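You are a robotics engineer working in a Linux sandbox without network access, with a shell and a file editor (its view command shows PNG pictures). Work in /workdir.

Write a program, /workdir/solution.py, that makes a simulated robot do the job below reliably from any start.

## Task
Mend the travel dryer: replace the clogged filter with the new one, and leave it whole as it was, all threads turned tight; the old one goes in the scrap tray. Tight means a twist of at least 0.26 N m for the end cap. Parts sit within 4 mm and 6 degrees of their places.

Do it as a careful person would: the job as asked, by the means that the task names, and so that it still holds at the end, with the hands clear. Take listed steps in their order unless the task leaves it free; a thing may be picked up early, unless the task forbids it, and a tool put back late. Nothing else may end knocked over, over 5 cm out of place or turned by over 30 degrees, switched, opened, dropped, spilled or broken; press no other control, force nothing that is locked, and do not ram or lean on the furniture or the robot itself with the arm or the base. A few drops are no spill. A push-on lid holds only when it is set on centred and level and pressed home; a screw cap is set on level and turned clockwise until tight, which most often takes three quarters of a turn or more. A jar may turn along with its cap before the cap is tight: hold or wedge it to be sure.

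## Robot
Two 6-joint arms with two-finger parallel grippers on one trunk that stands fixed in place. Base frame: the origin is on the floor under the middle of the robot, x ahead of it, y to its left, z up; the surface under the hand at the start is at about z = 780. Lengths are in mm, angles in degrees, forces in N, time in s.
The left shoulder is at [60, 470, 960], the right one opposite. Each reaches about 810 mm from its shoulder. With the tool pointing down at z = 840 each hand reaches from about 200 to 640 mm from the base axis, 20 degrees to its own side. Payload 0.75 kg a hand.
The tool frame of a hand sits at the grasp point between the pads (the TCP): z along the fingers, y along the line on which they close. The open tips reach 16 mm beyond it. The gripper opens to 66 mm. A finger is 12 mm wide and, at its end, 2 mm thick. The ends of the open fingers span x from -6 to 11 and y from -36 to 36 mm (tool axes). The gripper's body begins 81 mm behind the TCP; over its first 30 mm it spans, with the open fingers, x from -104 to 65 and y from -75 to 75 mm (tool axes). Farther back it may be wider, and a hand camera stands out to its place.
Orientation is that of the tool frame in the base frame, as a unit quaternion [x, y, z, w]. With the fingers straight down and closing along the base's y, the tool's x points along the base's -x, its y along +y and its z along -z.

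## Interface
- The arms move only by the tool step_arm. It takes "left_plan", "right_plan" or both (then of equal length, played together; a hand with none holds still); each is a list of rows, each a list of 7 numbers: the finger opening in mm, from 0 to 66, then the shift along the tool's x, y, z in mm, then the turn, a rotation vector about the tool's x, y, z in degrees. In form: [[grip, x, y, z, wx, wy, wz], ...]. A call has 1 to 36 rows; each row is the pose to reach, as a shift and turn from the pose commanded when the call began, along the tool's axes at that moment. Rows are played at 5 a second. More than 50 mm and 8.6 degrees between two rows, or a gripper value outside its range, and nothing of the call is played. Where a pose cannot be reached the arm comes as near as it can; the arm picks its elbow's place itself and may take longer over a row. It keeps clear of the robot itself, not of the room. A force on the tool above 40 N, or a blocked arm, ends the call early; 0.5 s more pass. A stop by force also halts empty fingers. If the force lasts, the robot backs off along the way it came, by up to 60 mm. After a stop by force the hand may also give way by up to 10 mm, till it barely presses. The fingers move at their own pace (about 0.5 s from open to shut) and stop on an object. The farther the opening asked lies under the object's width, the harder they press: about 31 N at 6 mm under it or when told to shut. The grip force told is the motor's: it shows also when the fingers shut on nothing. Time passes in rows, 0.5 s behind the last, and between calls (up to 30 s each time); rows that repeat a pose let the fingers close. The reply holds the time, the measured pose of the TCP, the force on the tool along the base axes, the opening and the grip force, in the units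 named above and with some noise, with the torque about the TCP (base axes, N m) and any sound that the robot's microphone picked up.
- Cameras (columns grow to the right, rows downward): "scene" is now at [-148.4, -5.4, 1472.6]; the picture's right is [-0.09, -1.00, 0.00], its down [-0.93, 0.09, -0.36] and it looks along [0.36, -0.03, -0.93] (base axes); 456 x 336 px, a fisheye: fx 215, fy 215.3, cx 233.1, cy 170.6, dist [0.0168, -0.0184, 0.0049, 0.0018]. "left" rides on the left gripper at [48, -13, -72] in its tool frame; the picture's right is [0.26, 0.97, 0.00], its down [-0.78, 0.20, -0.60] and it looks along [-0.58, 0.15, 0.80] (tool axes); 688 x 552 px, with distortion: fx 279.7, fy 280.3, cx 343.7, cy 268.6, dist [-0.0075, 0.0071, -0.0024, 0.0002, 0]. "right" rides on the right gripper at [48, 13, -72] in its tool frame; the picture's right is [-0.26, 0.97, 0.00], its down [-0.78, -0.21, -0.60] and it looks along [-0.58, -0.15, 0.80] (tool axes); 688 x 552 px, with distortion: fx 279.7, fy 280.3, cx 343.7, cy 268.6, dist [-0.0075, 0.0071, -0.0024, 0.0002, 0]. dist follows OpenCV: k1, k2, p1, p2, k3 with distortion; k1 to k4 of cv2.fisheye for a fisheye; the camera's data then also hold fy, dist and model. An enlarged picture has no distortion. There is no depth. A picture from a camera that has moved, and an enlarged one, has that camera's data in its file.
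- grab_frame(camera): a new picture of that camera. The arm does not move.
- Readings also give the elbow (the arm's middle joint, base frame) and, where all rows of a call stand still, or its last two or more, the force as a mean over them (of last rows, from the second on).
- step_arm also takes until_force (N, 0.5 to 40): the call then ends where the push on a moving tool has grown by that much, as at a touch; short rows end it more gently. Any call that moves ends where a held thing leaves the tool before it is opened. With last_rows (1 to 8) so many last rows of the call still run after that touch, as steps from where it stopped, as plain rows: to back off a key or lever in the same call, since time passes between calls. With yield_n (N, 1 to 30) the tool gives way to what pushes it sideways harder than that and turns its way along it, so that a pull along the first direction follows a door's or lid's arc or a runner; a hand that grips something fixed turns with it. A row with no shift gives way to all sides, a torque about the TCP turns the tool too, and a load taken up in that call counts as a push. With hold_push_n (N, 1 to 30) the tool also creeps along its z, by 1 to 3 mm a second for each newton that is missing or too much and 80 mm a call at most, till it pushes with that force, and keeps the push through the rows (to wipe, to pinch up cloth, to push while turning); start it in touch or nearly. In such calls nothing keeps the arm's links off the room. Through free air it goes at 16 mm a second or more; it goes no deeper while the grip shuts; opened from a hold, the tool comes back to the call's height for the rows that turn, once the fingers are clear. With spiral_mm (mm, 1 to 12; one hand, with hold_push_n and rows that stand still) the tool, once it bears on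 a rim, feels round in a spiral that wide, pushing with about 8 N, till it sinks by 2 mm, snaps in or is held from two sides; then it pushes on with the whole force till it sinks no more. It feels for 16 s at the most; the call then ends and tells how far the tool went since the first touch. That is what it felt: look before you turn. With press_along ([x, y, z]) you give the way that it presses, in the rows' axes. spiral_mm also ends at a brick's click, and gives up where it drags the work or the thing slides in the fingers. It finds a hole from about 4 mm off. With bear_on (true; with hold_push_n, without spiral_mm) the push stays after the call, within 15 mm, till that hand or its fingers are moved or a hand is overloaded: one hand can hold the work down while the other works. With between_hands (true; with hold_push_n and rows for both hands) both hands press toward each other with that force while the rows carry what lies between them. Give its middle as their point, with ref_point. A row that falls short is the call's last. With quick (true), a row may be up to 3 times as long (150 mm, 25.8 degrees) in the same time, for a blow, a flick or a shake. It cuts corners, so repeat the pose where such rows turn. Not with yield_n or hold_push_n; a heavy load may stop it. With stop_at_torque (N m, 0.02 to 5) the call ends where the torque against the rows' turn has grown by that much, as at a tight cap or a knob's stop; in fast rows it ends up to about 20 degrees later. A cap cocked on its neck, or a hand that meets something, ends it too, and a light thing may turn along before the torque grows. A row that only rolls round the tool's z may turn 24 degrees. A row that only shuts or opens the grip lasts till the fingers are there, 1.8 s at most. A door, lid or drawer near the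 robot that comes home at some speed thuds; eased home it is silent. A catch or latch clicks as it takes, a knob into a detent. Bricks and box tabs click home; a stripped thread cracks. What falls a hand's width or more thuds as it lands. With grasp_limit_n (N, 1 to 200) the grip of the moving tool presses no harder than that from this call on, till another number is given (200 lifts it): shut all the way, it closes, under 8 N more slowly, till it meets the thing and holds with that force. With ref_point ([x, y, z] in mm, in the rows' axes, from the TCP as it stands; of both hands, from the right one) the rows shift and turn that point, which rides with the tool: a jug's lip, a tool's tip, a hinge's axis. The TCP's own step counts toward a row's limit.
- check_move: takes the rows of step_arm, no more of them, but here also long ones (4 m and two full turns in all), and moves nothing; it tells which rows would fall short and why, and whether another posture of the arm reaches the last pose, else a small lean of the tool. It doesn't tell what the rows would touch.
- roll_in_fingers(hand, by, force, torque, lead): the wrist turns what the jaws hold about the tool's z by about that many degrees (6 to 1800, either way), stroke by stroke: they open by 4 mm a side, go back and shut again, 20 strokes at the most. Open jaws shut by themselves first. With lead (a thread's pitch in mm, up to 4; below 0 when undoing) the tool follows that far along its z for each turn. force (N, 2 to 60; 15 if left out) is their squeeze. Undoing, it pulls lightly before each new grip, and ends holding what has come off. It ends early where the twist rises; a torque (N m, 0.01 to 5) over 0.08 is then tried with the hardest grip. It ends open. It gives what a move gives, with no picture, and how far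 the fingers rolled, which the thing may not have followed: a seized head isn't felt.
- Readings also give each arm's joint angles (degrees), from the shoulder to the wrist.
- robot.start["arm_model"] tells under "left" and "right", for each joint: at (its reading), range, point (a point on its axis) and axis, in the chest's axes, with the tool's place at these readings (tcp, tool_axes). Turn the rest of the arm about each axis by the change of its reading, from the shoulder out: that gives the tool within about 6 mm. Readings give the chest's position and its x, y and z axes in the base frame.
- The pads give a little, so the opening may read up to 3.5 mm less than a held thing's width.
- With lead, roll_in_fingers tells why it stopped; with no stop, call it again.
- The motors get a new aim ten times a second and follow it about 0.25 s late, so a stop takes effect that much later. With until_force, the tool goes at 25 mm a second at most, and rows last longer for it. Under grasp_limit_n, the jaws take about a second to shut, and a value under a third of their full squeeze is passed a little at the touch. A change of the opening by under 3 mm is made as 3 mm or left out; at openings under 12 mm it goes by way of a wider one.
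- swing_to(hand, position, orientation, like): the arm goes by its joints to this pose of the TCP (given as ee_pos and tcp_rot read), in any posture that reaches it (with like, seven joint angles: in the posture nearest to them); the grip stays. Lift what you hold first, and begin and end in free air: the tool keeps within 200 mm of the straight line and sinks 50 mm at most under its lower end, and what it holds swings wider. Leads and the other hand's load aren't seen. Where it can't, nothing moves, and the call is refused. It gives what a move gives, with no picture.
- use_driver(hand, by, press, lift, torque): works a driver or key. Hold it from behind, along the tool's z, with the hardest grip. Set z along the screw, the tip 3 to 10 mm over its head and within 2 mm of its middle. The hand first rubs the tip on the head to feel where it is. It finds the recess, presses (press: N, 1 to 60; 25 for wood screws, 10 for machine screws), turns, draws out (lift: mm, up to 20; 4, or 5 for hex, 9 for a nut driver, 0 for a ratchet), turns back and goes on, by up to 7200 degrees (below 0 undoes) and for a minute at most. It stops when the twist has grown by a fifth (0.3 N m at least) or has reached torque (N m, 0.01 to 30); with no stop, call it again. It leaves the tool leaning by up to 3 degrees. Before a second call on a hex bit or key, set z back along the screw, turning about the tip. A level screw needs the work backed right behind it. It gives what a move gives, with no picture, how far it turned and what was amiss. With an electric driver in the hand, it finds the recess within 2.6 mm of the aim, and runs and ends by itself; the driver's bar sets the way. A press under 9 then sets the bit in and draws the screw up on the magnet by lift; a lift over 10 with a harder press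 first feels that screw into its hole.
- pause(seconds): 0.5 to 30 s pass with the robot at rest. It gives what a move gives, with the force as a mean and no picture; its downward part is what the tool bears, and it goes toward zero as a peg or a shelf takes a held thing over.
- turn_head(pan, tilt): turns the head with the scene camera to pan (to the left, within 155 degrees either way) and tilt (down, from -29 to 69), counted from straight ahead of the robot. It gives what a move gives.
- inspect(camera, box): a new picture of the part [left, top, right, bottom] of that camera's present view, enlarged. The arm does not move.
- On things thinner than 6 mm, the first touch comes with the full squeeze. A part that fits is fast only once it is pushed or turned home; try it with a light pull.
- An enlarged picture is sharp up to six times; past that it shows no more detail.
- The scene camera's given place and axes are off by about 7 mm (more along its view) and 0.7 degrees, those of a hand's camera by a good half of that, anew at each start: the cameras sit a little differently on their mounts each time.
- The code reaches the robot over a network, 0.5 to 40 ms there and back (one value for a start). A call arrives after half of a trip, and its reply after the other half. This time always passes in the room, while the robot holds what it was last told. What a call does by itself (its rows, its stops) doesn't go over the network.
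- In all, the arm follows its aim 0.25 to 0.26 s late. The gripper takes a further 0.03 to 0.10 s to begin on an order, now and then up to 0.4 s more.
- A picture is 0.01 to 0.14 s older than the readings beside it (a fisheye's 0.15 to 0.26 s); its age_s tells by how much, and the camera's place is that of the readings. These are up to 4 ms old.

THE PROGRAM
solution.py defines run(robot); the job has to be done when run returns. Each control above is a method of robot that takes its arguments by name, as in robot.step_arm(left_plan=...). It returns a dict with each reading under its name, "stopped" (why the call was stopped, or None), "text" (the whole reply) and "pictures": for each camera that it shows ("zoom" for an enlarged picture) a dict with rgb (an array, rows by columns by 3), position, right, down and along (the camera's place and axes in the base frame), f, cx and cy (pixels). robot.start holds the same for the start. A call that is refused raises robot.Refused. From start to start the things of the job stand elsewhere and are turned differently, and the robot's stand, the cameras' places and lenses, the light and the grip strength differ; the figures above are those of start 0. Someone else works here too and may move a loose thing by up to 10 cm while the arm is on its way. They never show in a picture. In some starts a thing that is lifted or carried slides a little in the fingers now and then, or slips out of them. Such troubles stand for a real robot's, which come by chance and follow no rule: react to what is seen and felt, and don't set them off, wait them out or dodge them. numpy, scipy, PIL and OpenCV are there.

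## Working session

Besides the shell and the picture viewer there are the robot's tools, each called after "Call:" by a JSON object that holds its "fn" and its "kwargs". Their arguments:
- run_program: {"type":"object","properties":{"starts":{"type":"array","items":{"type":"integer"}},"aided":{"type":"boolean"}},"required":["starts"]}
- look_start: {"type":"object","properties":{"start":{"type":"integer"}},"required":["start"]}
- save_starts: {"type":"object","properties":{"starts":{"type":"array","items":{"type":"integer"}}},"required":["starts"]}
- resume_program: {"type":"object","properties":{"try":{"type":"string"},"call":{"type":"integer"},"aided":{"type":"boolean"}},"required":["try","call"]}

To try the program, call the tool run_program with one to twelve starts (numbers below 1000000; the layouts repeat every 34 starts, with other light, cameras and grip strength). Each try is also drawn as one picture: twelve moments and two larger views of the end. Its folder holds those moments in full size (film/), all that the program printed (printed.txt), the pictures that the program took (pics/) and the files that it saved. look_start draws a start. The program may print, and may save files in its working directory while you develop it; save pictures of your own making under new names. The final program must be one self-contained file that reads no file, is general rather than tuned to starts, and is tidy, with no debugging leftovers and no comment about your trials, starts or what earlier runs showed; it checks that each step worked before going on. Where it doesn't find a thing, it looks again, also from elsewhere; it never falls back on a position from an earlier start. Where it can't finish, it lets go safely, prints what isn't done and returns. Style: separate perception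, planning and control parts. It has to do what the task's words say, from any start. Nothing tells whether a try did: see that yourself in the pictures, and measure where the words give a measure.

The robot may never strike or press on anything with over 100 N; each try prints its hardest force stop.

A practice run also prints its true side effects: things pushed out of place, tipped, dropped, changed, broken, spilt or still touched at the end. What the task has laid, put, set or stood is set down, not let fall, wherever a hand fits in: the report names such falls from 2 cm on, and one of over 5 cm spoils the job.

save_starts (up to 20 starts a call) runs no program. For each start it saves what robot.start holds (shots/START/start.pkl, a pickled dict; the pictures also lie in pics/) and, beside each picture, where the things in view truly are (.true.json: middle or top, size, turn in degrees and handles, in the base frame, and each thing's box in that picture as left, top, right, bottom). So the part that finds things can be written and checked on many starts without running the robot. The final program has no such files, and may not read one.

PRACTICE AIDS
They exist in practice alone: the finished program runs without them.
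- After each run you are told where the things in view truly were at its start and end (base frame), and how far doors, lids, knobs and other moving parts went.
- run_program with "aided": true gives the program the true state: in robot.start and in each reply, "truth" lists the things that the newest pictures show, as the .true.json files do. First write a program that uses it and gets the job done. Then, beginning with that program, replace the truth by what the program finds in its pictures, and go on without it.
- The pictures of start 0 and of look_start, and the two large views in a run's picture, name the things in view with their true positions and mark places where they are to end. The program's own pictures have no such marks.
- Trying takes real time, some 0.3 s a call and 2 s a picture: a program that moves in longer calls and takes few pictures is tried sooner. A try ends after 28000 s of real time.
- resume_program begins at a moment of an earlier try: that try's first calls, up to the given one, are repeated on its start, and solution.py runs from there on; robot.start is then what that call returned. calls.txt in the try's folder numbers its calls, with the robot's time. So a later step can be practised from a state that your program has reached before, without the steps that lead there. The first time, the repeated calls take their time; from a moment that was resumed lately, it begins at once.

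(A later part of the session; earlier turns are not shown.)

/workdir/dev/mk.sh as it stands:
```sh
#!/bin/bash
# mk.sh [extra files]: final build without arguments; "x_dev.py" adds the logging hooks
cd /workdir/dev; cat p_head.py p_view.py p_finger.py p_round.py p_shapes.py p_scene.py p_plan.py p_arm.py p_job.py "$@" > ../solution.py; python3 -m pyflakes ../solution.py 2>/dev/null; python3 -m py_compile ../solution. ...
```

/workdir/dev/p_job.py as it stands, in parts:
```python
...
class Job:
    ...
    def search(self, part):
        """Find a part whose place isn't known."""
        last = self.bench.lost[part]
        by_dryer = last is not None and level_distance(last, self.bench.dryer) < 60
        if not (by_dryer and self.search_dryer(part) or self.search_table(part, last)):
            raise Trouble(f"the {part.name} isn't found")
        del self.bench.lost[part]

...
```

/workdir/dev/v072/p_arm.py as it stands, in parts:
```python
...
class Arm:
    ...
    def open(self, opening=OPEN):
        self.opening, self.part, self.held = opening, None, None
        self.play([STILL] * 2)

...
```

Call:
{"fn": "resume_program", "kwargs": {"try": "072_start332", "call": 85, "aided": true}}

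```text
start 332: the program ran to its end; ended at 779 s after 446 calls; force stops 0; side effects: none; picture: runs/073_start332/film.png
truly, at the start (base frame, mm): dryer stand middle [329.0, -35.0, 838.0], turned -100.0 degrees; cordless travel dryer middle [326.0, -56.0, 872.0], turned -100.0 degrees; new filter middle [312.0, 176.0, 799.0], turned -60.0 degrees; mesh cover middle [336.0, 4.0, 932.0], turned -100.0 degrees; end cap middle [336.0, 4.0, 952.0], turned -100.0 degrees; scrap tray top [321.0, -248.0, 784.0], turned -94.0 degrees; filter board middle [312.0, 176.0, 784.0], turned -60.0 degrees; scrap tray middle [321.0, -248.0, 793.0], turned -94.0 degrees
truly, at the end (base frame, mm): dryer stand middle [329.0, -36.0, 838.0], turned -100.0 degrees; cordless travel dryer middle [325.0, -56.0, 872.0], turned -101.0 degrees; new filter middle [336.0, 3.0, 931.0], turned -51.0 degrees; mesh cover middle [335.0, 2.0, 932.0], turned -158.0 degrees; end cap middle [336.0, 3.0, 952.0], turned 55.0 degrees; clogged filter middle [324.0, -250.0, 795.0], turned -122.0 degrees; scrap tray top [321.0, -248.0, 784.0], turned -94.0 degrees; scrap tray middle [321.0, -248.0, 793.0], turned -94.0 degrees; filter board middle [312.0, 175.0, 784.0], turned -61.0 degrees; tail comb middle [245.0, -620.0, 759.0], turned -82.0 degrees; hairbrush middle [563.0, 436.0, 796.0], turned 9.0 degrees; hair clump middle [635.0, 448.0, 816.0]; hairbrush middle [574.0, 290.0, 796.0], turned 1.0 degrees; hair clump middle [646.0, 292.0, 814.0]
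truly, parts that move: sideboard top drawer slides from 0 (shut) to 400 (open) mm: 0 at the start, 0 to 0 on the way, 0 at the end
The dryer is mended.
```

```bash
cd /workdir; awk '$1<=135' runs/073_start332/dev.txt | grep -v "  go err" | cut -c1-200 | head -70; python3 dev/sum.py '073_*'
```

```text
  0 > survey
  6  calib 0.97 [ 47.4 -11.9 -72.5]
  7  calib 0.97 [ 51.6  10.3 -67.8]
  7 < survey  cap[339,255,792]/156/168 cov[336,4,932]/-100/0 new[312,175,799]/-61/0 dry[326,-56,872]/-100/0
  7 > search end cap
  7  > search_table end cap [292. 304. 843.]
 10   #6 search_table q0.66 [338.6 251.2 787.8] d [-7.2 -7.4  3.8] tilt [-10.2   5.6] tool [ 13.6 -11.9  93.6] [11.8 13. ]
 10  < search_table True 
 10 < search  cap[339,255,792]/156/168 cov[336,4,932]/-100/0 new[312,175,799]/-61/0 dry[326,-56,872]/-100/0
 10 > search new filter
 10  > search_table new filter None
 14   #7 search_table q0.85 [311.9 171.1 789.4] d [-10.4  -9.1   5.4] tilt [-0.9 -1.4] tool [ 20.1 -14.6 103.8] [-0.2 14.3]
 14  < search_table True 
 14 < search  cap[339,255,792]/156/168 cov[336,4,932]/-100/0 new[312,175,799]/-61/0 dry[326,-56,872]/-100/0
 14 > take end cap Stance(side='left', lean=20, swivel=-80)
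 19  #8 see_part q0.69 [342.  251.8 786. ] d [ 3.3  0.5 -1.8] tilt [-11.2   5.1] tool [25.9 -2.8 80.8] [-0.2  7.9]
 25  creep True err [-0.5 -0.8 -1.1] 0.2 l t171 [343.8 255.6 827.2] F [1.5, 0.5, 2.0] M [0.06, 0.11, -0.08] w 65.8 0.0 sw-81
 26  #9 see_part q0.66 [340.4 253.3 785.6] d [-1.5  1.6 -0.4] tilt [-10.6   4.8] tool [11.  -2.  40.3] [-0.6  8.5]
 32  creep True err [-1.3  0.3 -1.7] 0.2 l t177 [341.5 258.5 803.6] F [-0.1, -0.4, 1.9] M [0.0, 0.09, -0.06] w 65.8 0.0 sw-80
 33  grip 25.0 l t179 [341.5 258.9 803.4] F [0.2, 2.2, 4.6] M [0.08, 0.08, -0.03] w 56.0 24.5 sw-80 cap[338,256,792]/157/168 cov
 33  > lift left
 35   #10 see_held q0.75 [332.9 256.7 810.5] d [ 0.2  0.2 -0.1] tilt [-9.7  6.1] tool [ 1.3  0.1 18.6] [-0.7  8.6]
 35  < lift  cap[332,258,817]/157/168 cov[336,4,932]/-100/0 new[312,175,799]/-61/0 dry[326,-56,872]/-100/0
 35 < take left 
 35 > park left
 35  > hover left [320. 360. 780.]
 37   spin 80.0 l t184 [ 335.2  261.3 1016.1] F [0.3, -0.2, -1.5] M [-0.01, 0.01, -0.02] w 56.0 23.8 sw-0 
 40   #11 see_held q0.85 [325.8 360.1 826.1] d [-0.5  0.1 -3.7] tilt [-0.7 -1. ] tool [ 2.4  0.  22.2] [-0.3  8.7]
 40  < hover Stance(side='left', lean=8.625913297411202, swivel=0) 
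 40  > set_down left Stance(side='left', lean=8.625913297411202, swivel=0) [320. 360. 780.]
 42    ! stopped in row 8 (left hand): the force on the tool changed by as much as was asked; the commanded pose now lies on the row's line, as far along as the tool got
 43    ! stopped in row 3 (left hand): the force on the tool changed by as much as was asked; the commanded pose now lies on the row's line, as far along as the tool got
 43   touch_down 50.0 4.0 l t193 [320.  359.4 804.4] F [-1.1, 0.2, 2.3] M [-0.03, -0.24, -0.01] w 56.0 24.2 sw0 
 47   #12 see_part q0.73 [321.4 358.1 783.3] d [ 0.5 -0.8  1.1] tilt [-0.3 -1.1] tool [ 2.3 -0.8 65.6] [-0.3  6.7]
 47  < set_down  cap[321,360,788]/-108/180 cov[336,4,932]/-100/0 new[312,175,799]/-61/0 dry[326,-56,872]/-100/0
 47 > turn_over end cap
 47  > take end cap Stance(side='left', lean=15, swivel=-45)
 50   #13 see_part q0.77 [324.2 361.7 783. ] d [ 2.8  3.6 -0.2] tilt [ 0.3 -1.7] tool [20.4 -3.4 85.5] [-0.4 16. ]
 55   creep True err [-0.4  0.2 -0.5] 0.1 l t204 [322.6 364.  825.2] F [1.1, 0.0, 2.1] M [0.02, 0.11, -0.06] w 65.8 0.1 sw-45
 56   #14 see_part q0.74 [322.8 361.8 782.3] d [-1.4  0.2 -0.7] tilt [ 0.2 -1.9] tool [ 9.1 -0.7 42. ] [-1.9 14.3]
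 61   creep True err [ 0.1 -0.9  0.3] 0.4 l t210 [321.6 363.1 802.2] F [1.3, 0.0, 0.9] M [-0.01, 0.05, -0.06] w 65.8 0.0 sw-45
 62   grip 25.0 l t211 [321.  363.7 801.3] F [2.1, 0.0, 8.5] M [-0.05, 0.36, -0.08] w 55.4 25.0 sw-45 cap[321,360,788]/-108/180 co
 62   > lift left
 64    #15 see_held q0.83 [313.9 364.9 810.5] d [-0.2  1.1 -0.2] tilt [ 0.6 -1. ] tool [ 3.7  0.3 18.9] [-2.1 14.5]
 64   < lift  cap[313,364,816]/-108/179 cov[336,4,932]/-100/0 new[312,175,799]/-61/0 dry[326,-56,872]/-100/0
 64  < take left 
 64  > survey
 71  < survey  cap[293,400,1051]/-57/178 cov[336,4,932]/-100/0 new[312,175,799]/-61/0 dry[326,-56,872]/-100/0
 77  #20 see_part q0.80 [ 279.3  -96.9 1188.7] d [11.4 -5.3 -1.3] tilt [-7.2 -4.8] tool [ -3.8 -12.4  90.9] [ 8.1 33.3]
 81  creep True err [ 1.   1.4 -0. ] 0.3 r t237 [ 277.2  -98.2 1230.3] F [2.0, 4.6, 4.1] M [-0.05, 0.06, 0.03] w 66.1 0.0 sw0
 82  #21 see_part q0.73 [ 277.5  -96.1 1188.3] d [-1.8  0.9 -0.4] tilt [-7.5 -4.9] tool [19.2  1.  37.4] [ 8.3 33.7]
 87  creep True err [-0.4 -0.3  0. ] 0.2 r t242 [ 273.7  -98.6 1208.5] F [2.9, 4.7, 3.2] M [-0.09, 0.0, -0.02] w 66.1 0.1 sw-0
 88  grip 25.0 r t243 [ 272.7  -98.4 1208.4] F [1.5, 4.6, 1.4] M [-0.07, 0.01, -0.03] w 56.3 25.2 sw-0 cap[269,-89,1198]/16/4 cov[3
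 94  > park right
 94   > hover right [ 512. -136.  780.]
 97    #22 see_held q0.67 [ 517.5 -132.2  828.6] d [ 1.   0.1 -0.4] tilt [ 0.5 -1.1] tool [ 6.  -1.  20.1] [ 8.8 33.4]
 97   < hover Stance(side='right', lean=34.01142658036484, swivel=30) 
 97   > set_down right Stance(side='right', lean=34.01142658036484, swivel=30) [ 512. -136.  780.]
 99     ! stopped in row 10 (right hand): the force on the tool changed by as much as was asked; the commanded pose now lies on the row's line, as far along as the tool got
100     ! stopped in row 5 (right hand): the force on the tool changed by as much as was asked; the commanded pose now lies on the row's line, as far along as the tool got
100    touch_down 50.0 4.0 r t268 [ 511.4 -140.2  799.2] F [-0.8, -0.3, 2.2] M [0.01, -0.13, -0.02] w 56.3 25.2 sw31 
105    #23 see_part q0.66 [ 515.3 -139.5  774.1] d [ 3.2 -5.8 -5.2] tilt [-3.5 -3.1] tool [ 41.3 -16.7  62.1] [13.5 35.8]
105   < set_down  cap[520,-140,788]/19/0 cov[336,4,932]/-100/0 new[312,175,799]/-61/0 dry[326,-56,872]/-100/0
105  > survey
113  < survey  cap[520,-140,788]/19/0 cov[336,4,932]/-100/0 new[312,175,799]/-61/0 dry[326,-56,872]/-100/0
113 > search end cap
113  > search_table end cap [ 515.3 -139.5  774.1]
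116   #28 search_table q0.70 [ 522.4 -148.9  778.8] d [ -9.5 -12.2  -5.2] tilt [-5.2 -1.8] tool [49.2 -5.4 97.1] [ 5.5 22.3]
116  < search_table True 
116 < search  cap[520,-140,788]/19/0 cov[336,4,932]/-100/0 new[312,175,799]/-61/0 dry[326,-56,872]/-100/0
073_start332 r12/60 on: (0.7,-0.2) (0.5,-0.8) (0.2,29.7) Mz 0.57 F9@ 62 q: sear0.66 part0.66 held0.65 size0.48 on0.64 drye0.37 cap0.73 off?  tt 1
```

```bash
cd /workdir/dev; ./mk.sh x_dev.py
```

```text
(no output)
```

Call:
{"fn": "run_program", "kwargs": {"starts": [344,345,346,347,348,349,350,351,352,353,354,355], "aided": true}}

```text
start 344: the program ran to its end; ended at 634 s after 417 calls; force stops 0; side effects: none; picture: runs/074_start344/film.png
truly, at the start (base frame, mm): dryer stand middle [379.0, -30.0, 838.0], turned -82.0 degrees; cordless travel dryer middle [382.0, -50.0, 872.0], turned -82.0 degrees; new filter middle [369.0, 134.0, 799.0], turned -86.0 degrees; mesh cover middle [374.0, 10.0, 932.0], turned -82.0 degrees; end cap middle [374.0, 10.0, 952.0], turned -82.0 degrees; scrap tray top [387.0, -311.0, 784.0], turned -93.0 degrees; filter board middle [369.0, 134.0, 784.0], turned -86.0 degrees; scrap tray middle [387.0, -311.0, 793.0], turned -93.0 degrees
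truly, at the end (base frame, mm): dryer stand middle [379.0, -30.0, 838.0], turned -82.0 degrees; cordless travel dryer middle [382.0, -51.0, 872.0], turned -82.0 degrees; mesh cover middle [373.0, 9.0, 932.0], turned -83.0 degrees; end cap middle [374.0, 9.0, 952.0], turned -56.0 degrees; clogged filter middle [387.0, -312.0, 795.0], turned -113.0 degrees; scrap tray top [387.0, -311.0, 784.0], turned -93.0 degrees; scrap tray middle [387.0, -311.0, 793.0], turned -93.0 degrees; filter board middle [369.0, 134.0, 784.0], turned -86.0 degrees; tail comb middle [295.0, -670.0, 759.0], turned -82.0 degrees; hairbrush middle [613.0, 386.0, 796.0], turned 9.0 degrees
truly, parts that move: sideboard top drawer slides from 0 (shut) to 400 (open) mm: 0 at the start, 0 to 0 on the way, 0 at the end; sideboard right door turns from 0 (shut) to 88 (open) degrees: 0 at the start, 0 to 0 on the way, 0 at the end
The dryer is mended.

start 345: the program ran to its end; ended at 2628 s after 1562 calls; force stops 0; side effects: td screen on the floor; picture: runs/074_start345/film.png
truly, at the start (base frame, mm): dryer stand middle [382.0, 134.0, 838.0], turned -77.0 degrees; cordless travel dryer middle [386.0, 114.0, 872.0], turned -77.0 degrees; new filter middle [379.0, 320.0, 799.0], turned -104.0 degrees; mesh cover middle [373.0, 173.0, 932.0], turned -77.0 degrees; end cap middle [373.0, 173.0, 952.0], turned -77.0 degrees; scrap tray top [355.0, -94.0, 784.0], turned -124.0 degrees; filter board middle [379.0, 320.0, 784.0], turned -104.0 degrees; tail comb middle [295.0, -470.0, 759.0], turned -82.0 degrees; dryer leaflet middle [651.0, 133.0, 913.0], turned -86.0 degrees; hairbrush middle [624.0, 440.0, 796.0], turned 1.0 degrees
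truly, at the end (base frame, mm): dryer stand middle [382.0, 134.0, 838.0], turned -77.0 degrees; cordless travel dryer middle [387.0, 114.0, 872.0], turned -77.0 degrees; new filter middle [373.0, 174.0, 931.0], turned -121.0 degrees; mesh cover middle [-685.0, 431.0, 27.0], turned -11.0 degrees; end cap middle [311.0, 454.0, 788.0], turned -40.0 degrees; clogged filter middle [356.0, -97.0, 795.0], turned -114.0 degrees; scrap tray top [355.0, -94.0, 784.0], turned -124.0 degrees; filter board middle [379.0, 320.0, 784.0], turned -104.0 degrees; tail comb middle [295.0, -470.0, 759.0], turned -82.0 degrees; scrap tray middle [355.0, -94.0, 793.0], turned -124.0 degrees
truly, parts that move: sideboard top drawer slides from 0 (shut) to 400 (open) mm: 0 at the start, 0 to 0 on the way, 0 at the end; sideboard right door turns from 0 (shut) to 88 (open) degrees: 0 at the start, 0 to 0 on the way, 0 at the end
Trouble: the mesh cover isn't where it was.
Trouble: the left arm was stopped: stopped in row 6 (left hand): the held thing left the tool; the commanded pose is now the measured one.
Trouble: the mesh cover isn't found.
Trouble: the mesh cover isn't found.
Trouble: the mesh cover isn't found.
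Trouble: the mesh cover isn't found.
Trouble: the mesh cover isn't found.
Trouble: the mesh cover isn't found.
Trouble: the mesh cover isn't found.
Trouble: the mesh cover isn't found.
Trouble: the mesh cover isn't found.
Trouble: the mesh cover isn't found.
Not done: the mesh cover isn't fitted; the end cap isn't fitted; the end cap isn't tight.

start 346: the program ran to its end; ended at 552 s after 390 calls; force stops 0; side effects: none; picture: runs/074_start346/film.png
truly, at the start (base frame, mm): dryer stand middle [426.0, 126.0, 838.0], turned -107.0 degrees; cordless travel dryer middle [420.0, 106.0, 872.0], turned -107.0 degrees; new filter middle [450.0, 342.0, 799.0], turned -74.0 degrees; mesh cover middle [438.0, 164.0, 932.0], turned -107.0 degrees; end cap middle [438.0, 164.0, 952.0], turned -107.0 degrees; scrap tray top [398.0, -93.0, 784.0], turned -77.0 degrees; tail comb middle [345.0, -470.0, 759.0], turned -82.0 degrees; filter board middle [450.0, 342.0, 784.0], turned -74.0 degrees
truly, at the end (base frame, mm): dryer stand middle [426.0, 126.0, 838.0], turned -107.0 degrees; cordless travel dryer middle [419.0, 106.0, 872.0], turned -107.0 degrees; mesh cover middle [436.0, 163.0, 932.0], turned -64.0 degrees; end cap middle [438.0, 163.0, 952.0], turned -110.0 degrees; clogged filter middle [401.0, -89.0, 795.0], turned -127.0 degrees; scrap tray top [398.0, -93.0, 784.0], turned -77.0 degrees; filter board middle [450.0, 342.0, 784.0], turned -74.0 degrees; tail comb middle [345.0, -470.0, 759.0], turned -82.0 degrees; scrap tray middle [398.0, -93.0, 793.0], turned -77.0 degrees
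truly, parts that move: sideboard top drawer slides from 0 (shut) to 400 (open) mm: 0 at the start, 0 to 0 on the way, 0 at the end; sideboard middle drawer slides from 0 (shut) to 400 (open) mm: 0 at the start, 0 to 0 on the way, 0 at the end; sideboard right door turns from 0 (shut) to 88 (open) degrees: 0 at the start, 0 to 0 on the way, 0 at the end
Trouble: the left arm was stopped: stopped in row 3 (left hand): the held thing left the tool; the commanded pose is now the measured one.
The dryer is mended.

start 347: the program ran to its end; ended at 539 s after 393 calls; force stops 0; side effects: none; picture: runs/074_start347/film.png
truly, at the start (base frame, mm): dryer stand middle [408.0, 71.0, 838.0], turned -73.0 degrees; cordless travel dryer middle [414.0, 51.0, 872.0], turned -73.0 degrees; new filter middle [353.0, 279.0, 799.0], turned -103.0 degrees; mesh cover middle [396.0, 109.0, 932.0], turned -73.0 degrees; end cap middle [396.0, 109.0, 952.0], turned -73.0 degrees; scrap tray top [344.0, -144.0, 784.0], turned -79.0 degrees; filter board middle [353.0, 279.0, 784.0], turned -103.0 degrees; scrap tray middle [344.0, -144.0, 793.0], turned -79.0 degrees
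truly, at the end (base frame, mm): dryer stand middle [408.0, 71.0, 838.0], turned -73.0 degrees; cordless travel dryer middle [414.0, 51.0, 872.0], turned -73.0 degrees; mesh cover middle [395.0, 108.0, 932.0], turned -71.0 degrees; end cap middle [396.0, 108.0, 952.0], turned -92.0 degrees; clogged filter middle [345.0, -142.0, 795.0], turned -89.0 degrees; scrap tray top [344.0, -144.0, 784.0], turned -79.0 degrees; filter board middle [353.0, 279.0, 784.0], turned -103.0 degrees; tail comb middle [295.0, -520.0, 759.0], turned -82.0 degrees; scrap tray middle [344.0, -144.0, 793.0], turned -79.0 degrees
truly, parts that move: sideboard top drawer slides from 0 (shut) to 400 (open) mm: 0 at the start, 0 to 0 on the way, 0 at the end; sideboard right door turns from 0 (shut) to 88 (open) degrees: 0 at the start, 0 to 0 on the way, 0 at the end
The dryer is mended.

start 348: the program ran to its end; ended at 518 s after 375 calls; force stops 0; side effects: none; picture: runs/074_start348/film.png
truly, at the start (base frame, mm): dryer stand middle [414.0, 105.0, 838.0], turned -123.0 degrees; cordless travel dryer middle [403.0, 88.0, 872.0], turned -123.0 degrees; new filter middle [348.0, 291.0, 799.0], turned -68.0 degrees; mesh cover middle [435.0, 139.0, 932.0], turned -123.0 degrees; end cap middle [435.0, 139.0, 952.0], turned -123.0 degrees; scrap tray top [322.0, -95.0, 784.0], turned -96.0 degrees; scrap tray middle [322.0, -95.0, 793.0], turned -96.0 degrees; filter board middle [348.0, 291.0, 784.0], turned -68.0 degrees; dryer leaflet middle [634.0, 19.0, 913.0], turned -95.0 degrees; hairbrush middle [574.0, 390.0, 796.0], turned 1.0 degrees
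truly, at the end (base frame, mm): dryer stand middle [414.0, 105.0, 838.0], turned -123.0 degrees; cordless travel dryer middle [402.0, 88.0, 872.0], turned -123.0 degrees; mesh cover middle [435.0, 139.0, 932.0], turned -124.0 degrees; end cap middle [435.0, 139.0, 952.0], turned 146.0 degrees; clogged filter middle [324.0, -97.0, 795.0], turned -83.0 degrees; scrap tray top [322.0, -95.0, 784.0], turned -96.0 degrees; filter board middle [348.0, 291.0, 784.0], turned -68.0 degrees; tail comb middle [245.0, -520.0, 759.0], turned -82.0 degrees; hairbrush middle [574.0, 390.0, 796.0], turned 1.0 degrees; scrap tray middle [322.0, -95.0, 793.0], turned -96.0 degrees; hairbrush middle [563.0, 536.0, 796.0], turned 9.0 degrees; hair clump middle [646.0, 392.0, 814.0]; sideboard top drawer middle [392.0, 502.0, 640.0], slid to 0.0 (shut 0.0, open 400.0); hair clump middle [635.0, 548.0, 816.0]
truly, parts that move: sideboard top drawer slides from 0 (shut) to 400 (open) mm: 0 at the start, 0 to 0 on the way, 0 at the end
The dryer is mended.

start 349: the program ran to its end; ended at 528 s after 370 calls; force stops 0; side effects: none; picture: runs/074_start349/film.png
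truly, at the start (base frame, mm): dryer stand middle [470.0, 97.0, 838.0], turned -79.0 degrees; cordless travel dryer middle [474.0, 77.0, 872.0], turned -79.0 degrees; new filter middle [457.0, 280.0, 799.0], turned -88.0 degrees; mesh cover middle [463.0, 136.0, 932.0], turned -79.0 degrees; end cap middle [463.0, 136.0, 952.0], turned -79.0 degrees; scrap tray top [450.0, -100.0, 784.0], turned -86.0 degrees; scrap tray middle [450.0, -100.0, 793.0], turned -86.0 degrees; filter board middle [457.0, 280.0, 784.0], turned -88.0 degrees
truly, at the end (base frame, mm): dryer stand middle [470.0, 97.0, 838.0], turned -79.0 degrees; cordless travel dryer middle [474.0, 76.0, 872.0], turned -79.0 degrees; mesh cover middle [462.0, 137.0, 932.0], turned -80.0 degrees; end cap middle [463.0, 136.0, 952.0], turned -85.0 degrees; clogged filter middle [443.0, -98.0, 795.0], turned -67.0 degrees; scrap tray top [450.0, -100.0, 784.0], turned -86.0 degrees; filter board middle [457.0, 280.0, 784.0], turned -88.0 degrees; tail comb middle [395.0, -520.0, 759.0], turned -82.0 degrees; scrap tray middle [450.0, -100.0, 793.0], turned -86.0 degrees
truly, parts that move: sideboard top drawer slides from 0 (shut) to 400 (open) mm: 0 at the start, 0 to 0 on the way, 0 at the end; sideboard middle drawer slides from 0 (shut) to 400 (open) mm: 0 at the start, 0 to 0 on the way, 0 at the end; sideboard right door turns from 0 (shut) to 88 (open) degrees: 0 at the start, 0 to 0 on the way, 0 at the end
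The dryer is mended.

start 350: the program ran to its end; ended at 619 s after 422 calls; force stops 0; side effects: none; picture: runs/074_start350/film.png
truly, at the start (base frame, mm): dryer stand middle [422.0, -11.0, 838.0], turned -73.0 degrees; cordless travel dryer middle [428.0, -31.0, 872.0], turned -73.0 degrees; new filter middle [407.0, 188.0, 799.0], turned -125.0 degrees; mesh cover middle [410.0, 27.0, 932.0], turned -73.0 degrees; end cap middle [410.0, 27.0, 952.0], turned -73.0 degrees; scrap tray top [394.0, -233.0, 784.0], turned -109.0 degrees; scrap tray middle [394.0, -233.0, 793.0], turned -109.0 degrees; filter board middle [407.0, 188.0, 784.0], turned -125.0 degrees
truly, at the end (base frame, mm): dryer stand middle [422.0, -12.0, 838.0], turned -73.0 degrees; cordless travel dryer middle [428.0, -32.0, 872.0], turned -73.0 degrees; mesh cover middle [409.0, 26.0, 932.0], turned -74.0 degrees; end cap middle [410.0, 26.0, 952.0], turned -44.0 degrees; clogged filter middle [395.0, -231.0, 795.0], turned -91.0 degrees; scrap tray top [397.0, -234.0, 784.0], turned -109.0 degrees; scrap tray middle [397.0, -234.0, 793.0], turned -109.0 degrees; filter board middle [407.0, 188.0, 784.0], turned -125.0 degrees; tail comb middle [345.0, -620.0, 759.0], turned -82.0 degrees
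truly, parts that move: sideboard top drawer slides from 0 (shut) to 400 (open) mm: 0 at the start, 0 to 0 on the way, 0 at the end; sideboard middle drawer slides from 0 (shut) to 400 (open) mm: 0 at the start, 0 to 0 on the way, 0 at the end; sideboard right door turns from 0 (shut) to 88 (open) degrees: 0 at the start, 0 to 0 on the way, 0 at the end
The dryer is mended.

start 351: the program ran to its end; ended at 526 s after 373 calls; force stops 0; side effects: none; picture: runs/074_start351/film.png
truly, at the start (base frame, mm): dryer stand middle [336.0, -66.0, 838.0], turned -97.0 degrees; cordless travel dryer middle [333.0, -87.0, 872.0], turned -97.0 degrees; new filter middle [306.0, 132.0, 799.0], turned -105.0 degrees; mesh cover middle [340.0, -27.0, 932.0], turned -97.0 degrees; end cap middle [340.0, -27.0, 952.0], turned -97.0 degrees; scrap tray top [320.0, -295.0, 784.0], turned -91.0 degrees; filter board middle [306.0, 132.0, 784.0], turned -105.0 degrees; scrap tray middle [320.0, -295.0, 793.0], turned -91.0 degrees; dryer leaflet middle [633.0, -95.0, 913.0], turned -73.0 degrees
truly, at the end (base frame, mm): dryer stand middle [336.0, -66.0, 838.0], turned -97.0 degrees; cordless travel dryer middle [333.0, -87.0, 872.0], turned -97.0 degrees; mesh cover middle [340.0, -27.0, 932.0], turned -96.0 degrees; end cap middle [341.0, -27.0, 952.0], turned -102.0 degrees; clogged filter middle [322.0, -293.0, 795.0], turned -137.0 degrees; scrap tray top [320.0, -295.0, 784.0], turned -91.0 degrees; scrap tray middle [320.0, -295.0, 793.0], turned -91.0 degrees; filter board middle [306.0, 132.0, 784.0], turned -105.0 degrees; hairbrush middle [563.0, 386.0, 796.0], turned 9.0 degrees; hair clump middle [635.0, 398.0, 816.0]; tail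 comb middle [245.0, -670.0, 759.0], turned -82.0 degrees; hairbrush middle [574.0, 240.0, 796.0], turned 1.0 degrees
The dryer is mended.

start 352: the program ran to its end; ended at 493 s after 348 calls; force stops 0; side effects: none; picture: runs/074_start352/film.png
truly, at the start (base frame, mm): dryer stand middle [412.0, 166.0, 838.0], turned -109.0 degrees; cordless travel dryer middle [405.0, 146.0, 872.0], turned -109.0 degrees; new filter middle [436.0, 336.0, 799.0], turned -90.0 degrees; mesh cover middle [425.0, 204.0, 932.0], turned -109.0 degrees; end cap middle [425.0, 204.0, 952.0], turned -109.0 degrees; scrap tray top [453.0, -42.0, 784.0], turned -90.0 degrees; scrap tray middle [453.0, -42.0, 793.0], turned -90.0 degrees; filter board middle [436.0, 336.0, 784.0], turned -90.0 degrees
truly, at the end (base frame, mm): dryer stand middle [411.0, 166.0, 838.0], turned -109.0 degrees; cordless travel dryer middle [403.0, 146.0, 872.0], turned -110.0 degrees; mesh cover middle [423.0, 204.0, 932.0], turned -108.0 degrees; end cap middle [424.0, 203.0, 952.0], turned -115.0 degrees; clogged filter middle [454.0, -46.0, 795.0], turned -95.0 degrees; scrap tray top [453.0, -42.0, 784.0], turned -90.0 degrees; filter board middle [436.0, 336.0, 784.0], turned -90.0 degrees; tail comb middle [345.0, -470.0, 759.0], turned -82.0 degrees
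truly, parts that move: sideboard top drawer slides from 0 (shut) to 400 (open) mm: 0 at the start, 0 to 0 on the way, 0 at the end; sideboard middle drawer slides from 0 (shut) to 400 (open) mm: 0 at the start, 0 to 0 on the way, 0 at the end; sideboard right door turns from 0 (shut) to 88 (open) degrees: 0 at the start, 0 to 0 on the way, 0 at the end
The dryer is mended.

start 353: the program ran to its end; ended at 587 s after 422 calls; force stops 0; side effects: none; picture: runs/074_start353/film.png
truly, at the start (base frame, mm): dryer stand middle [362.0, -13.0, 838.0], turned -81.0 degrees; cordless travel dryer middle [365.0, -33.0, 872.0], turned -81.0 degrees; new filter middle [323.0, 192.0, 799.0], turned -93.0 degrees; mesh cover middle [356.0, 26.0, 932.0], turned -81.0 degrees; end cap middle [356.0, 26.0, 952.0], turned -81.0 degrees; scrap tray top [311.0, -232.0, 784.0], turned -120.0 degrees; filter board middle [323.0, 192.0, 784.0], turned -93.0 degrees; scrap tray middle [311.0, -232.0, 793.0], turned -120.0 degrees; dryer leaflet middle [619.0, -33.0, 913.0], turned -69.0 degrees
truly, at the end (base frame, mm): dryer stand middle [362.0, -13.0, 838.0], turned -81.0 degrees; cordless travel dryer middle [365.0, -34.0, 872.0], turned -82.0 degrees; new filter middle [357.0, 26.0, 931.0], turned -125.0 degrees; mesh cover middle [356.0, 27.0, 932.0], turned -107.0 degrees; end cap middle [356.0, 26.0, 952.0], turned -85.0 degrees; clogged filter middle [307.0, -235.0, 795.0], turned -96.0 degrees; scrap tray top [307.0, -229.0, 784.0], turned -120.0 degrees; scrap tray middle [307.0, -229.0, 793.0], turned -120.0 degrees; filter board middle [323.0, 192.0, 784.0], turned -93.0 degrees; tail comb middle [245.0, -620.0, 759.0], turned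 -82.0 degrees; hairbrush middle [563.0, 436.0, 796.0], turned 9.0 degrees; hair clump middle [635.0, 448.0, 816.0]; hairbrush middle [574.0, 290.0, 796.0], turned 1.0 degrees; hair clump middle [646.0, 292.0, 814.0]
truly, parts that move: sideboard top drawer slides from 0 (shut) to 400 (open) mm: 0 at the start, 0 to 0 on the way, 0 at the end
Trouble: the left arm was stopped: stopped in row 8 (left hand): the held thing left the tool; the commanded pose is now the measured one.
The dryer is mended.

start 354: the program ran to its end; ended at 538 s after 371 calls; force stops 0; side effects: none; picture: runs/074_start354/film.png
truly, at the start (base frame, mm): dryer stand middle [401.0, 8.0, 838.0], turned -59.0 degrees; cordless travel dryer middle [412.0, -9.0, 872.0], turned -59.0 degrees; new filter middle [344.0, 181.0, 799.0], turned -94.0 degrees; mesh cover middle [380.0, 42.0, 932.0], turned -59.0 degrees; end cap middle [380.0, 42.0, 952.0], turned -59.0 degrees; scrap tray top [372.0, -239.0, 784.0], turned -99.0 degrees; filter board middle [344.0, 181.0, 784.0], turned -94.0 degrees; scrap tray middle [372.0, -239.0, 793.0], turned -99.0 degrees
truly, at the end (base frame, mm): dryer stand middle [401.0, 8.0, 838.0], turned -59.0 degrees; cordless travel dryer middle [412.0, -10.0, 872.0], turned -59.0 degrees; mesh cover middle [381.0, 43.0, 932.0], turned -56.0 degrees; end cap middle [381.0, 42.0, 952.0], turned -87.0 degrees; clogged filter middle [372.0, -241.0, 795.0], turned -93.0 degrees; scrap tray top [372.0, -239.0, 784.0], turned -99.0 degrees; scrap tray middle [372.0, -239.0, 793.0], turned -99.0 degrees; filter board middle [344.0, 181.0, 784.0], turned -94.0 degrees; tail comb middle [295.0, -620.0, 759.0], turned -82.0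 degrees; hairbrush middle [613.0, 436.0, 796.0], turned 9.0 degrees; sideboard top drawer middle [442.0, 402.0, 640.0], slid to 0.0 (shut 0.0, open 400.0)
truly, parts that move: sideboard top drawer slides from 0 (shut) to 400 (open) mm: 0 at the start, 0 to 0 on the way, 0 at the end; sideboard right door turns from 0 (shut) to 88 (open) degrees: 0 at the start, 0 to 0 on the way, 0 at the end
The dryer is mended.

start 355: the program ran to its end; ended at 516 s after 368 calls; force stops 0; side effects: none; picture: runs/074_start355/film.png
truly, at the start (base frame, mm): dryer stand middle [368.0, 101.0, 838.0], turned -78.0 degrees; cordless travel dryer middle [373.0, 81.0, 872.0], turned -78.0 degrees; new filter middle [313.0, 276.0, 799.0], turned -75.0 degrees; mesh cover middle [360.0, 140.0, 932.0], turned -78.0 degrees; end cap middle [360.0, 140.0, 952.0], turned -78.0 degrees; scrap tray top [317.0, -114.0, 784.0], turned -79.0 degrees; scrap tray middle [317.0, -114.0, 793.0], turned -79.0 degrees; filter board middle [313.0, 276.0, 784.0], turned -75.0 degrees
truly, at the end (base frame, mm): dryer stand middle [369.0, 100.0, 838.0], turned -78.0 degrees; cordless travel dryer middle [373.0, 80.0, 872.0], turned -78.0 degrees; mesh cover middle [361.0, 140.0, 932.0], turned -72.0 degrees; end cap middle [361.0, 139.0, 952.0], turned -105.0 degrees; clogged filter middle [323.0, -115.0, 795.0], turned -83.0 degrees; scrap tray top [317.0, -114.0, 784.0], turned -79.0 degrees; filter board middle [313.0, 276.0, 784.0], turned -75.0 degrees; tail comb middle [245.0, -520.0, 759.0], turned -82.0 degrees; scrap tray middle [317.0, -114.0, 793.0], turned -79.0 degrees; hairbrush middle [574.0, 390.0, 796.0], turned 1.0 degrees; hairbrush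 middle [563.0, 536.0, 796.0], turned 9.0 degrees; hair clump middle [646.0, 392.0, 814.0]; sideboard top drawer middle [392.0, 502.0, 640.0], slid to 0.0 (shut 0.0, open 400.0); hair clump middle [635.0, 548.0, 816.0]
truly, parts that move: sideboard top drawer slides from 0 (shut) to 400 (open) mm: 0 at the start, 0 to 0 on the way, 0 at the end
The dryer is mended.
```

```bash
cd /workdir; python3 dev/sum.py '074_*' | cut -c1-260 | grep -v "isn't found"; grep -n "RAISED" runs/074_start345/dev.txt | head -3 | cut -c1-60
```

```text
074_start344 l12/60 l12/60 on: (1.1,-0.) (1.2,-0.5) (0.2,29.9) Mz 0.41 F10@332 q: sear0.80 size0.57 on0.63 drye0.53 cap0.67 held0.60 part0.68 off? T tt 1
074_start345 l0/155 on: (0.5,-0.2) Mz F8@ 60 q: sear0.00 size0.58 on0.63 drye0.62 cap0.62 held0.58 part0.06 off? T tt 0
      240 RAISED take Trouble("the mesh cover isn't where it was") cap[311,454,788]/-40/0 cov[520,503,792]/-29/0 old[356,-97,795]/-114/0 new[373,174,931]/-121/0 dry[387,114,872]/-77/0
      275 ! stopped in row 6 (left hand): the held thing left the tool
      275 RAISED bring Trouble('the left arm was stopped: stopped in row 6 (left hand): the held thing left the tool') cap[311,454,788]/-40/0 cov[427,442,809]/-119/101 old[356,-97,795]/-114/0 new[373,174,931]/-121/0 dry[387,114,872]/-77
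      277 ! heard: thud
074_start346 l0/155 l0/155 on: (0.7,-0.2) (1.1,-0.7) (0.2,29.5) Mz 0.52 F11@ 58 q: sear0.77 size0.56 on0.67 drye0.46 cap0.71 held0.64 part0.67 off? T tt 1
      129 ! heard: thud stopped in row 3 (left hand): the held thing left the tool
      129 RAISED hover Trouble('the left arm was stopped: stopped in row 3 (left hand): the held thing left the tool') cap[382,453,788]/-69/0 cov[299,572,792]/-77/0 old[437,164,931]/-107/0 new[450,342,799]/-74/0 dry[420,106,872]/-107/0
      375 ! left hand out of reach, approached as far as the arm can: row 1 (row 1: the arm can't take that pose from this posture; shor
074_start347 l0/155 l0/155 on: (0.3,-0.1) (0.7,-0.7) (0.2,29.9) Mz 0.5 F10@383 q: sear0.84 size0.58 on0.65 drye0.46 cap0.71 held0.66 part0.70 off? T tt 1
074_start348 l0/155 l0/155 on: (0.2,-0.3) (0.6,-0.5) (0.4,30.3) Mz 0.52 F9@323 q: sear0.84 size0.61 on0.66 drye0.42 cap0.66 held0.67 part0.72 off? T tt 1
074_start349 l0/155 l0/155 on: (0.6,0.) (1.3,-0.2) (0.1,29.8) Mz 0.41 F10@ 31 q: sear0.81 size0.59 on0.63 drye0.53 cap0.67 held0.66 part0.69 off? T tt 1
074_start350 l12/60 l12/60 on: (1.1,-0.1) (0.3,-0.5) (0.1,29.5) Mz 0.38 F10@372 q: sear0.83 size0.55 on0.70 drye0.54 cap0.68 held0.59 part0.67 off? T tt 1
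074_start351 r0/155 r0/155 on: (1.,0.) (0.6,-0.5) (1.4,30.) Mz 0.54 F9@311 q: sear0.83 size0.55 on0.64 drye0.29 cap0.65 held0.59 part0.63 off? T tt 1
      358 ! right hand out of reach, approached as far as the arm can: row 1 (row 1: the arm can't take that pose from this posture; sho
074_start352 l0/155 l0/155 on: (0.8,-0.1) (1.,-0.5) (0.1,29.8) Mz 0.45 F8@ 51 q: sear0.81 size0.62 on0.63 drye0.50 cap0.70 held0.63 part0.71 off? T tt 1
074_start353 l0/155 l0/155 on: (0.3,0.1) (0.6,-0.7) (0.,30.) Mz 0.48 F10@391 q: sear0.79 size0.55 on0.64 drye0.52 cap0.69 held0.66 part0.71 off? T tt 1
      200 ! heard: thud stopped in row 8 (left hand): the held thing left the tool
      200 RAISED bring Trouble('the left arm was stopped: stopped in row 8 (left hand): the held thing left the tool') cap[280,322,788]/-57/0 cov[394,339,792]/-75/0 old[307,-235,795]/-96/0 new[319,195,799]/-112/0 dry[366,-34,872]/-81/0
      398 ! left hand out of reach, approached as far as the arm can: row 1 (row 1: the arm can't take that pose from this posture; shor
074_start354 l0/155 l0/155 on: (0.6,-0.) (1.7,-0.6) (0.1,30.) Mz 0.41 F11@267 q: sear0.85 size0.52 on0.60 drye0.45 cap0.62 held0.64 part0.66 off? T tt 1
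074_start355 l0/155 l0/155 on: (0.3,-0.) (0.8,-0.5) (0.1,29.5) Mz 0.46 F8@322 q: sear0.80 size0.62 on0.63 drye0.52 cap0.66 held0.60 part0.67 off? T tt 1
159:240    RAISED take Trouble("the mesh cover isn't where i
183:275   RAISED bring Trouble('the left arm was stopped: st
201:406  RAISED search Trouble("the mesh cover isn't found")
```

```bash
cd /workdir; sed -n 157,192p runs/074_start345/dev.txt | cut -c1-250; grep -n "^27[3-8]" runs/074_start345/calls.txt | cut -c1-200
```

```text
239    creep True err [-0.8 -0.4 -0.1] 0.3 l t332 [437.5 453.4 829.2] F [-1.1, -0.6, 1.5] M [0.01, 0.15, -0.01] w 66.0 0.0 sw-0
240    #44 see_part q0.06 [446.3 455.8 788. ] d [5.7 2.3 7.4] tilt [-1.6  0.8] tool [ 2.2  2.8 42.1] [ 1.7 15.6]
240    RAISED take Trouble("the mesh cover isn't where it was") cap[311,454,788]/-40/0 cov[520,503,792]/-29/0 old[356,-97,795]/-114/0 new[373,174,931]/-121/0 dry[387,114,872]/-77/0
240 > survey
248 < survey  cap[311,454,788]/-40/0 cov[520,503,792]/-29/0 old[356,-97,795]/-114/0 new[373,174,931]/-121/0 dry[387,114,872]/-77/0
248 > search mesh cover
248  > search_table mesh cover [440.6 453.5 780.6]
251   #49 search_table q0.76 [520.2 499.3 781.4] d [ 2.3 -9.2 -2.6] tilt [-0.   0.1] tool [ 36.8 -10.3 105.1] [ 0.2 21. ]
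251  < search_table True 
251 < search  cap[311,454,788]/-40/0 cov[520,503,792]/-29/0 old[356,-97,795]/-114/0 new[373,174,931]/-121/0 dry[387,114,872]/-77/0
251 > fit mesh cover
251  > bring mesh cover Stance(side='left', lean=20, swivel=0)
256   #50 sizeup_dryer q0.71 [370.4 167.4 922.2] d [-0.3 -0.4  2.2] tilt [ 0.1 -0. ] tool [ -8.6   0.1 114. ] [ 0.2 20.7]
256   tilt [-3.6  1.4  0. ]
256   #50 see_on q0.73 [371.  167.6 921.5] d [ 0.6  0.2 -0.7] tilt [ 0.1 -0. ] tool [ -8.6   0.8 114.8] [ 0.1 20.8]
256   > take mesh cover Stance(side='left', lean=20, swivel=0)
259    #51 see_part q0.75 [520.4 498.8 781.2] d [ 0.2 -0.4 -0.2] tilt [-0.4  0.1] tool [32.3 -1.5 84.7] [ 0.2 20.5]
264    creep True err [-1.6  0.  -1. ] 0.5 l t374 [515.7 498.8 828.7] F [-1.2, -0.4, 1.2] M [0.03, 0.15, 0.0] w 66.0 0.0 sw-0
265    #52 see_part q0.78 [520.4 497.6 781.6] d [-0.  -1.2  0.3] tilt [-0.6  0. ] tool [11.4 -1.5 46. ] [ 0.7 19.6]
270    creep True err [-1.6 -0.1 -1.7] 0.8 l t378 [515.7 497.5 804.3] F [-1.9, 0.3, 1.9] M [-0.02, 0.09, 0.04] w 66.0 0.0 sw0
271    grip 15.0 l t380 [518.8 497.7 805.5] F [0.4, 0.8, 2.4] M [0.01, 0.0, 0.0] w 52.4 15.3 sw0 cap[311,454,788]/-40/0 cov[5
271    > lift left
274     #53 see_held q0.58 [519.9 496.7 816.7] d [0.6 0.1 0.3] tilt [-1.  -0.6] tool [ 6.2  0.  23. ] [ 0.8 19.4]
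274    < lift  cap[311,454,788]/-40/0 cov[519,502,827]/-29/1 old[356,-97,795]/-114/0 new[373,174,931]/-121/0 dry[387,114,872]/-77/0
274   < take left 
275   ! stopped in row 6 (left hand): the held thing left the tool; the commanded pose is now the measured one
275   RAISED bring Trouble('the left arm was stopped: stopped in row 6 (left hand): the held thing left the tool; the commanded pose is now the measured one') cap[311,454,788]/-40/0 cov[427,442,809]/-119/101 old[356,-97,795]/-114/0 new[373,174,931]/-
276 > survey
277  ! heard: thud
284 < survey  cap[311,454,788]/-40/0 cov[-486,394,27]/-11/90 old[356,-97,795]/-114/0 new[373,174,931]/-121/0 dry[387,114,872]/-77/0
284 > search mesh cover
284  > search_table mesh cover [516.  496.1 995.5]
287   #58 search_table q0.10 [520.7 570.3 783.2] d [ 6.7 -5.  -0.8] tilt [-6.7 -1.8] tool [ 31.5  -6.7 105. ] [ 7.  20.8]
292   #59 search_table q0.10 [517.  438.  787.9] d [4.1 7.4 3.9] tilt [ 3.3 -4.1] tool [ 33.    6.7 102.9] [-4.8 18.9]
297   #60 search_table q0.57 [678.1 425.1 780.1] d [  9.5 -18.4  -3.9] tilt [3.4 1.2] tool [ 35.7   4.3 103.6] [ 0.5 43.6]
300   spin 75.6 l t422 [ 665.5  462.2 1021.9] F [-3.0, -0.9, -1.7] M [-0.02, -0.09, 0.07] w 65.7 0.0 sw-14 
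273:273 382.3 s step_arm
274:274 382.3 s inspect
275:275 384.4 s step_arm
276:276 385.5 s step_arm
277:277 386.8 s step_arm
278:278 389.4 s step_arm
```

```bash
cd /workdir; cat > dev/t35.py <<'EOF'
import glob,re
N=0
for f in sorted(glob.glob('/workdir/runs/0*/dev.txt')):
    r=f.split('/')[-2]
    if int(r[:3])<26 or r[:3] in ('035','036','037','059','062','063','064','065','066','067','068','069','070','071','073'): continue
    N+=1;L=open(f).read().split('\n');part=None;held=None
    for i,l in enumerate(L):
        m=re.search(r'grip ([\d.]+) .*?\[(.*?)\].* w ([\d.]+) ([\d.]+)',l)
        if m: part={56:'cap',55:'cap',52:'cov',53:'cov',44:'fil',45:'fil'}.get(round(float(m[3])),m[3]);g=m[4];n0=int(l[:3])
        m=re.search(r'see_held.*tool \[(.*?)\]',l)
        if m: held=m[1].split()
        if 'RAISED' in l and re.search("left the tool|slipped|come to stand",l):
            last=[re.search(r'search_table .*?\[(.*?)\]',x) for x in L[i:i+8] if '> search_table' in x]
            after=next((x for x in L[i:] if '< survey' in x),'')
            t=re.search((part if part!='fil' else '(?:old|new)')+r'(\[\S*)',after)
            print(r,part,'F',g,'held',held[0],held[2],'calls',int(l[:3])-n0,l.split()[2],'tcp',last[0][1].split() if last and last[0] else '', t[1] if t else '')
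print(N)
EOF
python3 dev/t35.py
```

```text
026_start5 cap F 32.8 held 0.2 18.9 calls 10 set_down tcp  [331,444,788]/-32/0
026_start7 cap F 25.0 held -1.5 18.7 calls 12 set_down tcp  [324,409,788]/-97/0
027_start15 fil F 12.9 held 5.6 22.2 calls 3 bring tcp  [323,-112,795]/-85/0
028_start17 cov F 12.1 held 4.1 21.1 calls 1 lift tcp  [384,393,792]/-53/0
028_start17 cap F 23.5 held -0.8 18.2 calls 3 bring tcp  [274,350,788]/-57/0
028_start23 cap F 22.2 held 0.5 19.3 calls 3 bring tcp  [287,312,788]/-101/0
028_start23 cap F 22.5 held 0.1 19. calls 3 bring tcp  [308,306,788]/-94/0
032_start25 cap F 33.0 held 0.2 15.2 calls 11 set_down tcp ['456.5', '-298.4', '821.4'] [450,-293,788]/-103/0
034_start30 fil F 12.7 held 8.4 19.5 calls 20 set_down tcp  [294,399,1053]/-27/0
060_start300 cov F 12.6 held 4.2 23.1 calls 14 hover tcp ['419.9', '280.', '926.2'] [513,229,792]/-154/180
060_start301 cap F 21.8 held -0.5 15.3 calls 18 set_down tcp ['303.5', '410.1', '811.9'] [309,413,788]/-5/0
060_start305 cap F 33.1 held 0.1 15.1 calls 17 set_down tcp ['305.2', '407.3', '815.3'] [275,417,788]/-7/0
061_start315 cap F 26.1 held -0.2 18.4 calls 13 hover tcp ['418.', '421.2', '861.2'] [434,413,788]/-54/0
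061_start322 cov F 13.1 held 3.2 21. calls 15 hover tcp ['301.2', '-63.6', '845.2'] [271,-22,792]/158/180
061_start322 cov F 13.5 held 2.8 21. calls 22 held_over_dryer tcp  [410,72,954]/176/180
061_start324 cov F 12.0 held 5. 22.8 calls 4 bring tcp ['462.3', '293.9', '1036.8'] [475,312,792]/-72/0
072_start328 cov F 12.9 held 4.1 23.6 calls 20 set_down tcp ['286.6', '275.4', '1028.9'] [231,311,798]/-73/168
072_start328 cov F 12.9 held 4.1 23.6 calls 21 survey tcp ['286.6', '275.4', '1028.9'] [231,311,798]/-73/168
072_start330 cap F 23.1 held 1.3 18.6 calls 3 bring tcp ['352.4', '402.6', '1029.8'] [358,405,788]/-112/0
072_start332 cap F 32.1 held 0.4 17.9 calls 13 hover tcp ['292.4', '304.6', '843.5'] [339,255,792]/156/168
074_start345 cov F 15.3 held 6.2 23. calls 4 bring tcp ['516.', '496.1', '995.5'] [-486,394,27]/-11/90
074_start346 cov F 12.4 held 5.6 24.1 calls 15 hover tcp ['361.2', '568.1', '938.7'] [300,572,792]/-77/0
074_start353 fil F 13.0 held 4.4 21.8 calls 3 bring tcp ['318.3', '202.2', '1039.1'] [307,-235,795]/-96/0
132
```

```bash
cd /workdir; grep -B3 -A4 "out of reach" runs/074_start346/dev.txt | cut -c1-330; grep -B2 -A3 "out of reach" runs/074_start351/dev.txt | cut -c1-330; grep -c "out of reach" runs/07[24]_*/dev.txt runs/06[01]_*/dev.txt | grep -v ":0"
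```

```text
374    ! stopped in row 10 (left hand): the torque grew by the amount asked; the commanded pose is now the measured one
374   spin -310.0 l t528 [437.9 162.  961.7] F [1.2, 0.1, 4.3] M [-0.04, 0.05, -0.53] w 55.9 23.3 sw83 
374  screwed 1088 slant 0.2
375  ! left hand out of reach, approached as far as the arm can: row 1 (row 1: the arm can't take that pose from this posture; short by 0.0 mm and 4.0 degrees)
376  spin -73.2 l t530 [438.  162.1 961.7] F [-0.6, 0.7, -0.8] M [-0.12, -0.06, 0.0] w 65.6 0.0 sw10 
377  #64 see_cap q0.77 [436.5 163.5 944.5] d [-1.9  1.2  0.1] tilt [0.  0.3] tool [ 2.1  0.5 17.2] [0.1 0.5]
378  grip 40.0 l t532 [438.3 162.4 961.7] F [3.2, -0.7, 1.9] M [0.07, 0.1, 0.04] w 55.6 32.9 sw10 cap[437,163,952]/-109/0 cov[
378  > tighten left Stance(side='left', lean=0, swivel=0.0)
357   spin -310.2 r t501 [342.9 -29.9 961.6] F [-2.1, -2.9, -2.9] M [0.29, -0.32, -0.44] w 56.0 22.7 sw82 
357  screwed 1091 slant 0.2
358  ! right hand out of reach, approached as far as the arm can: row 1 (row 1: the arm can't take that pose from this posture; short by 0.0 mm and 3.0 degrees)
359  spin -71.9 r t504 [342.7 -29.7 961. ] F [1.2, 0.7, -0.7] M [0.1, -0.05, 0.01] w 65.9 0.1 sw10 
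360  #61 see_cap q0.78 [341.2 -30.6 943.2] d [-2.4  0.   0.3] tilt [-0.4 -0. ] tool [ 1.4  1.  17.8] [0.1 0.3]
361  grip 40.0 r t505 [342.2 -29.9 961.2] F [-2.1, -1.6, 0.2] M [0.01, 0.02, -0.03] w 55.4 32.8 sw10 cap[340,-27,952]/-102/0 cov[
runs/074_start346/dev.txt:1
runs/074_start351/dev.txt:1
runs/074_start353/dev.txt:1
runs/060_start305/dev.txt:1
```

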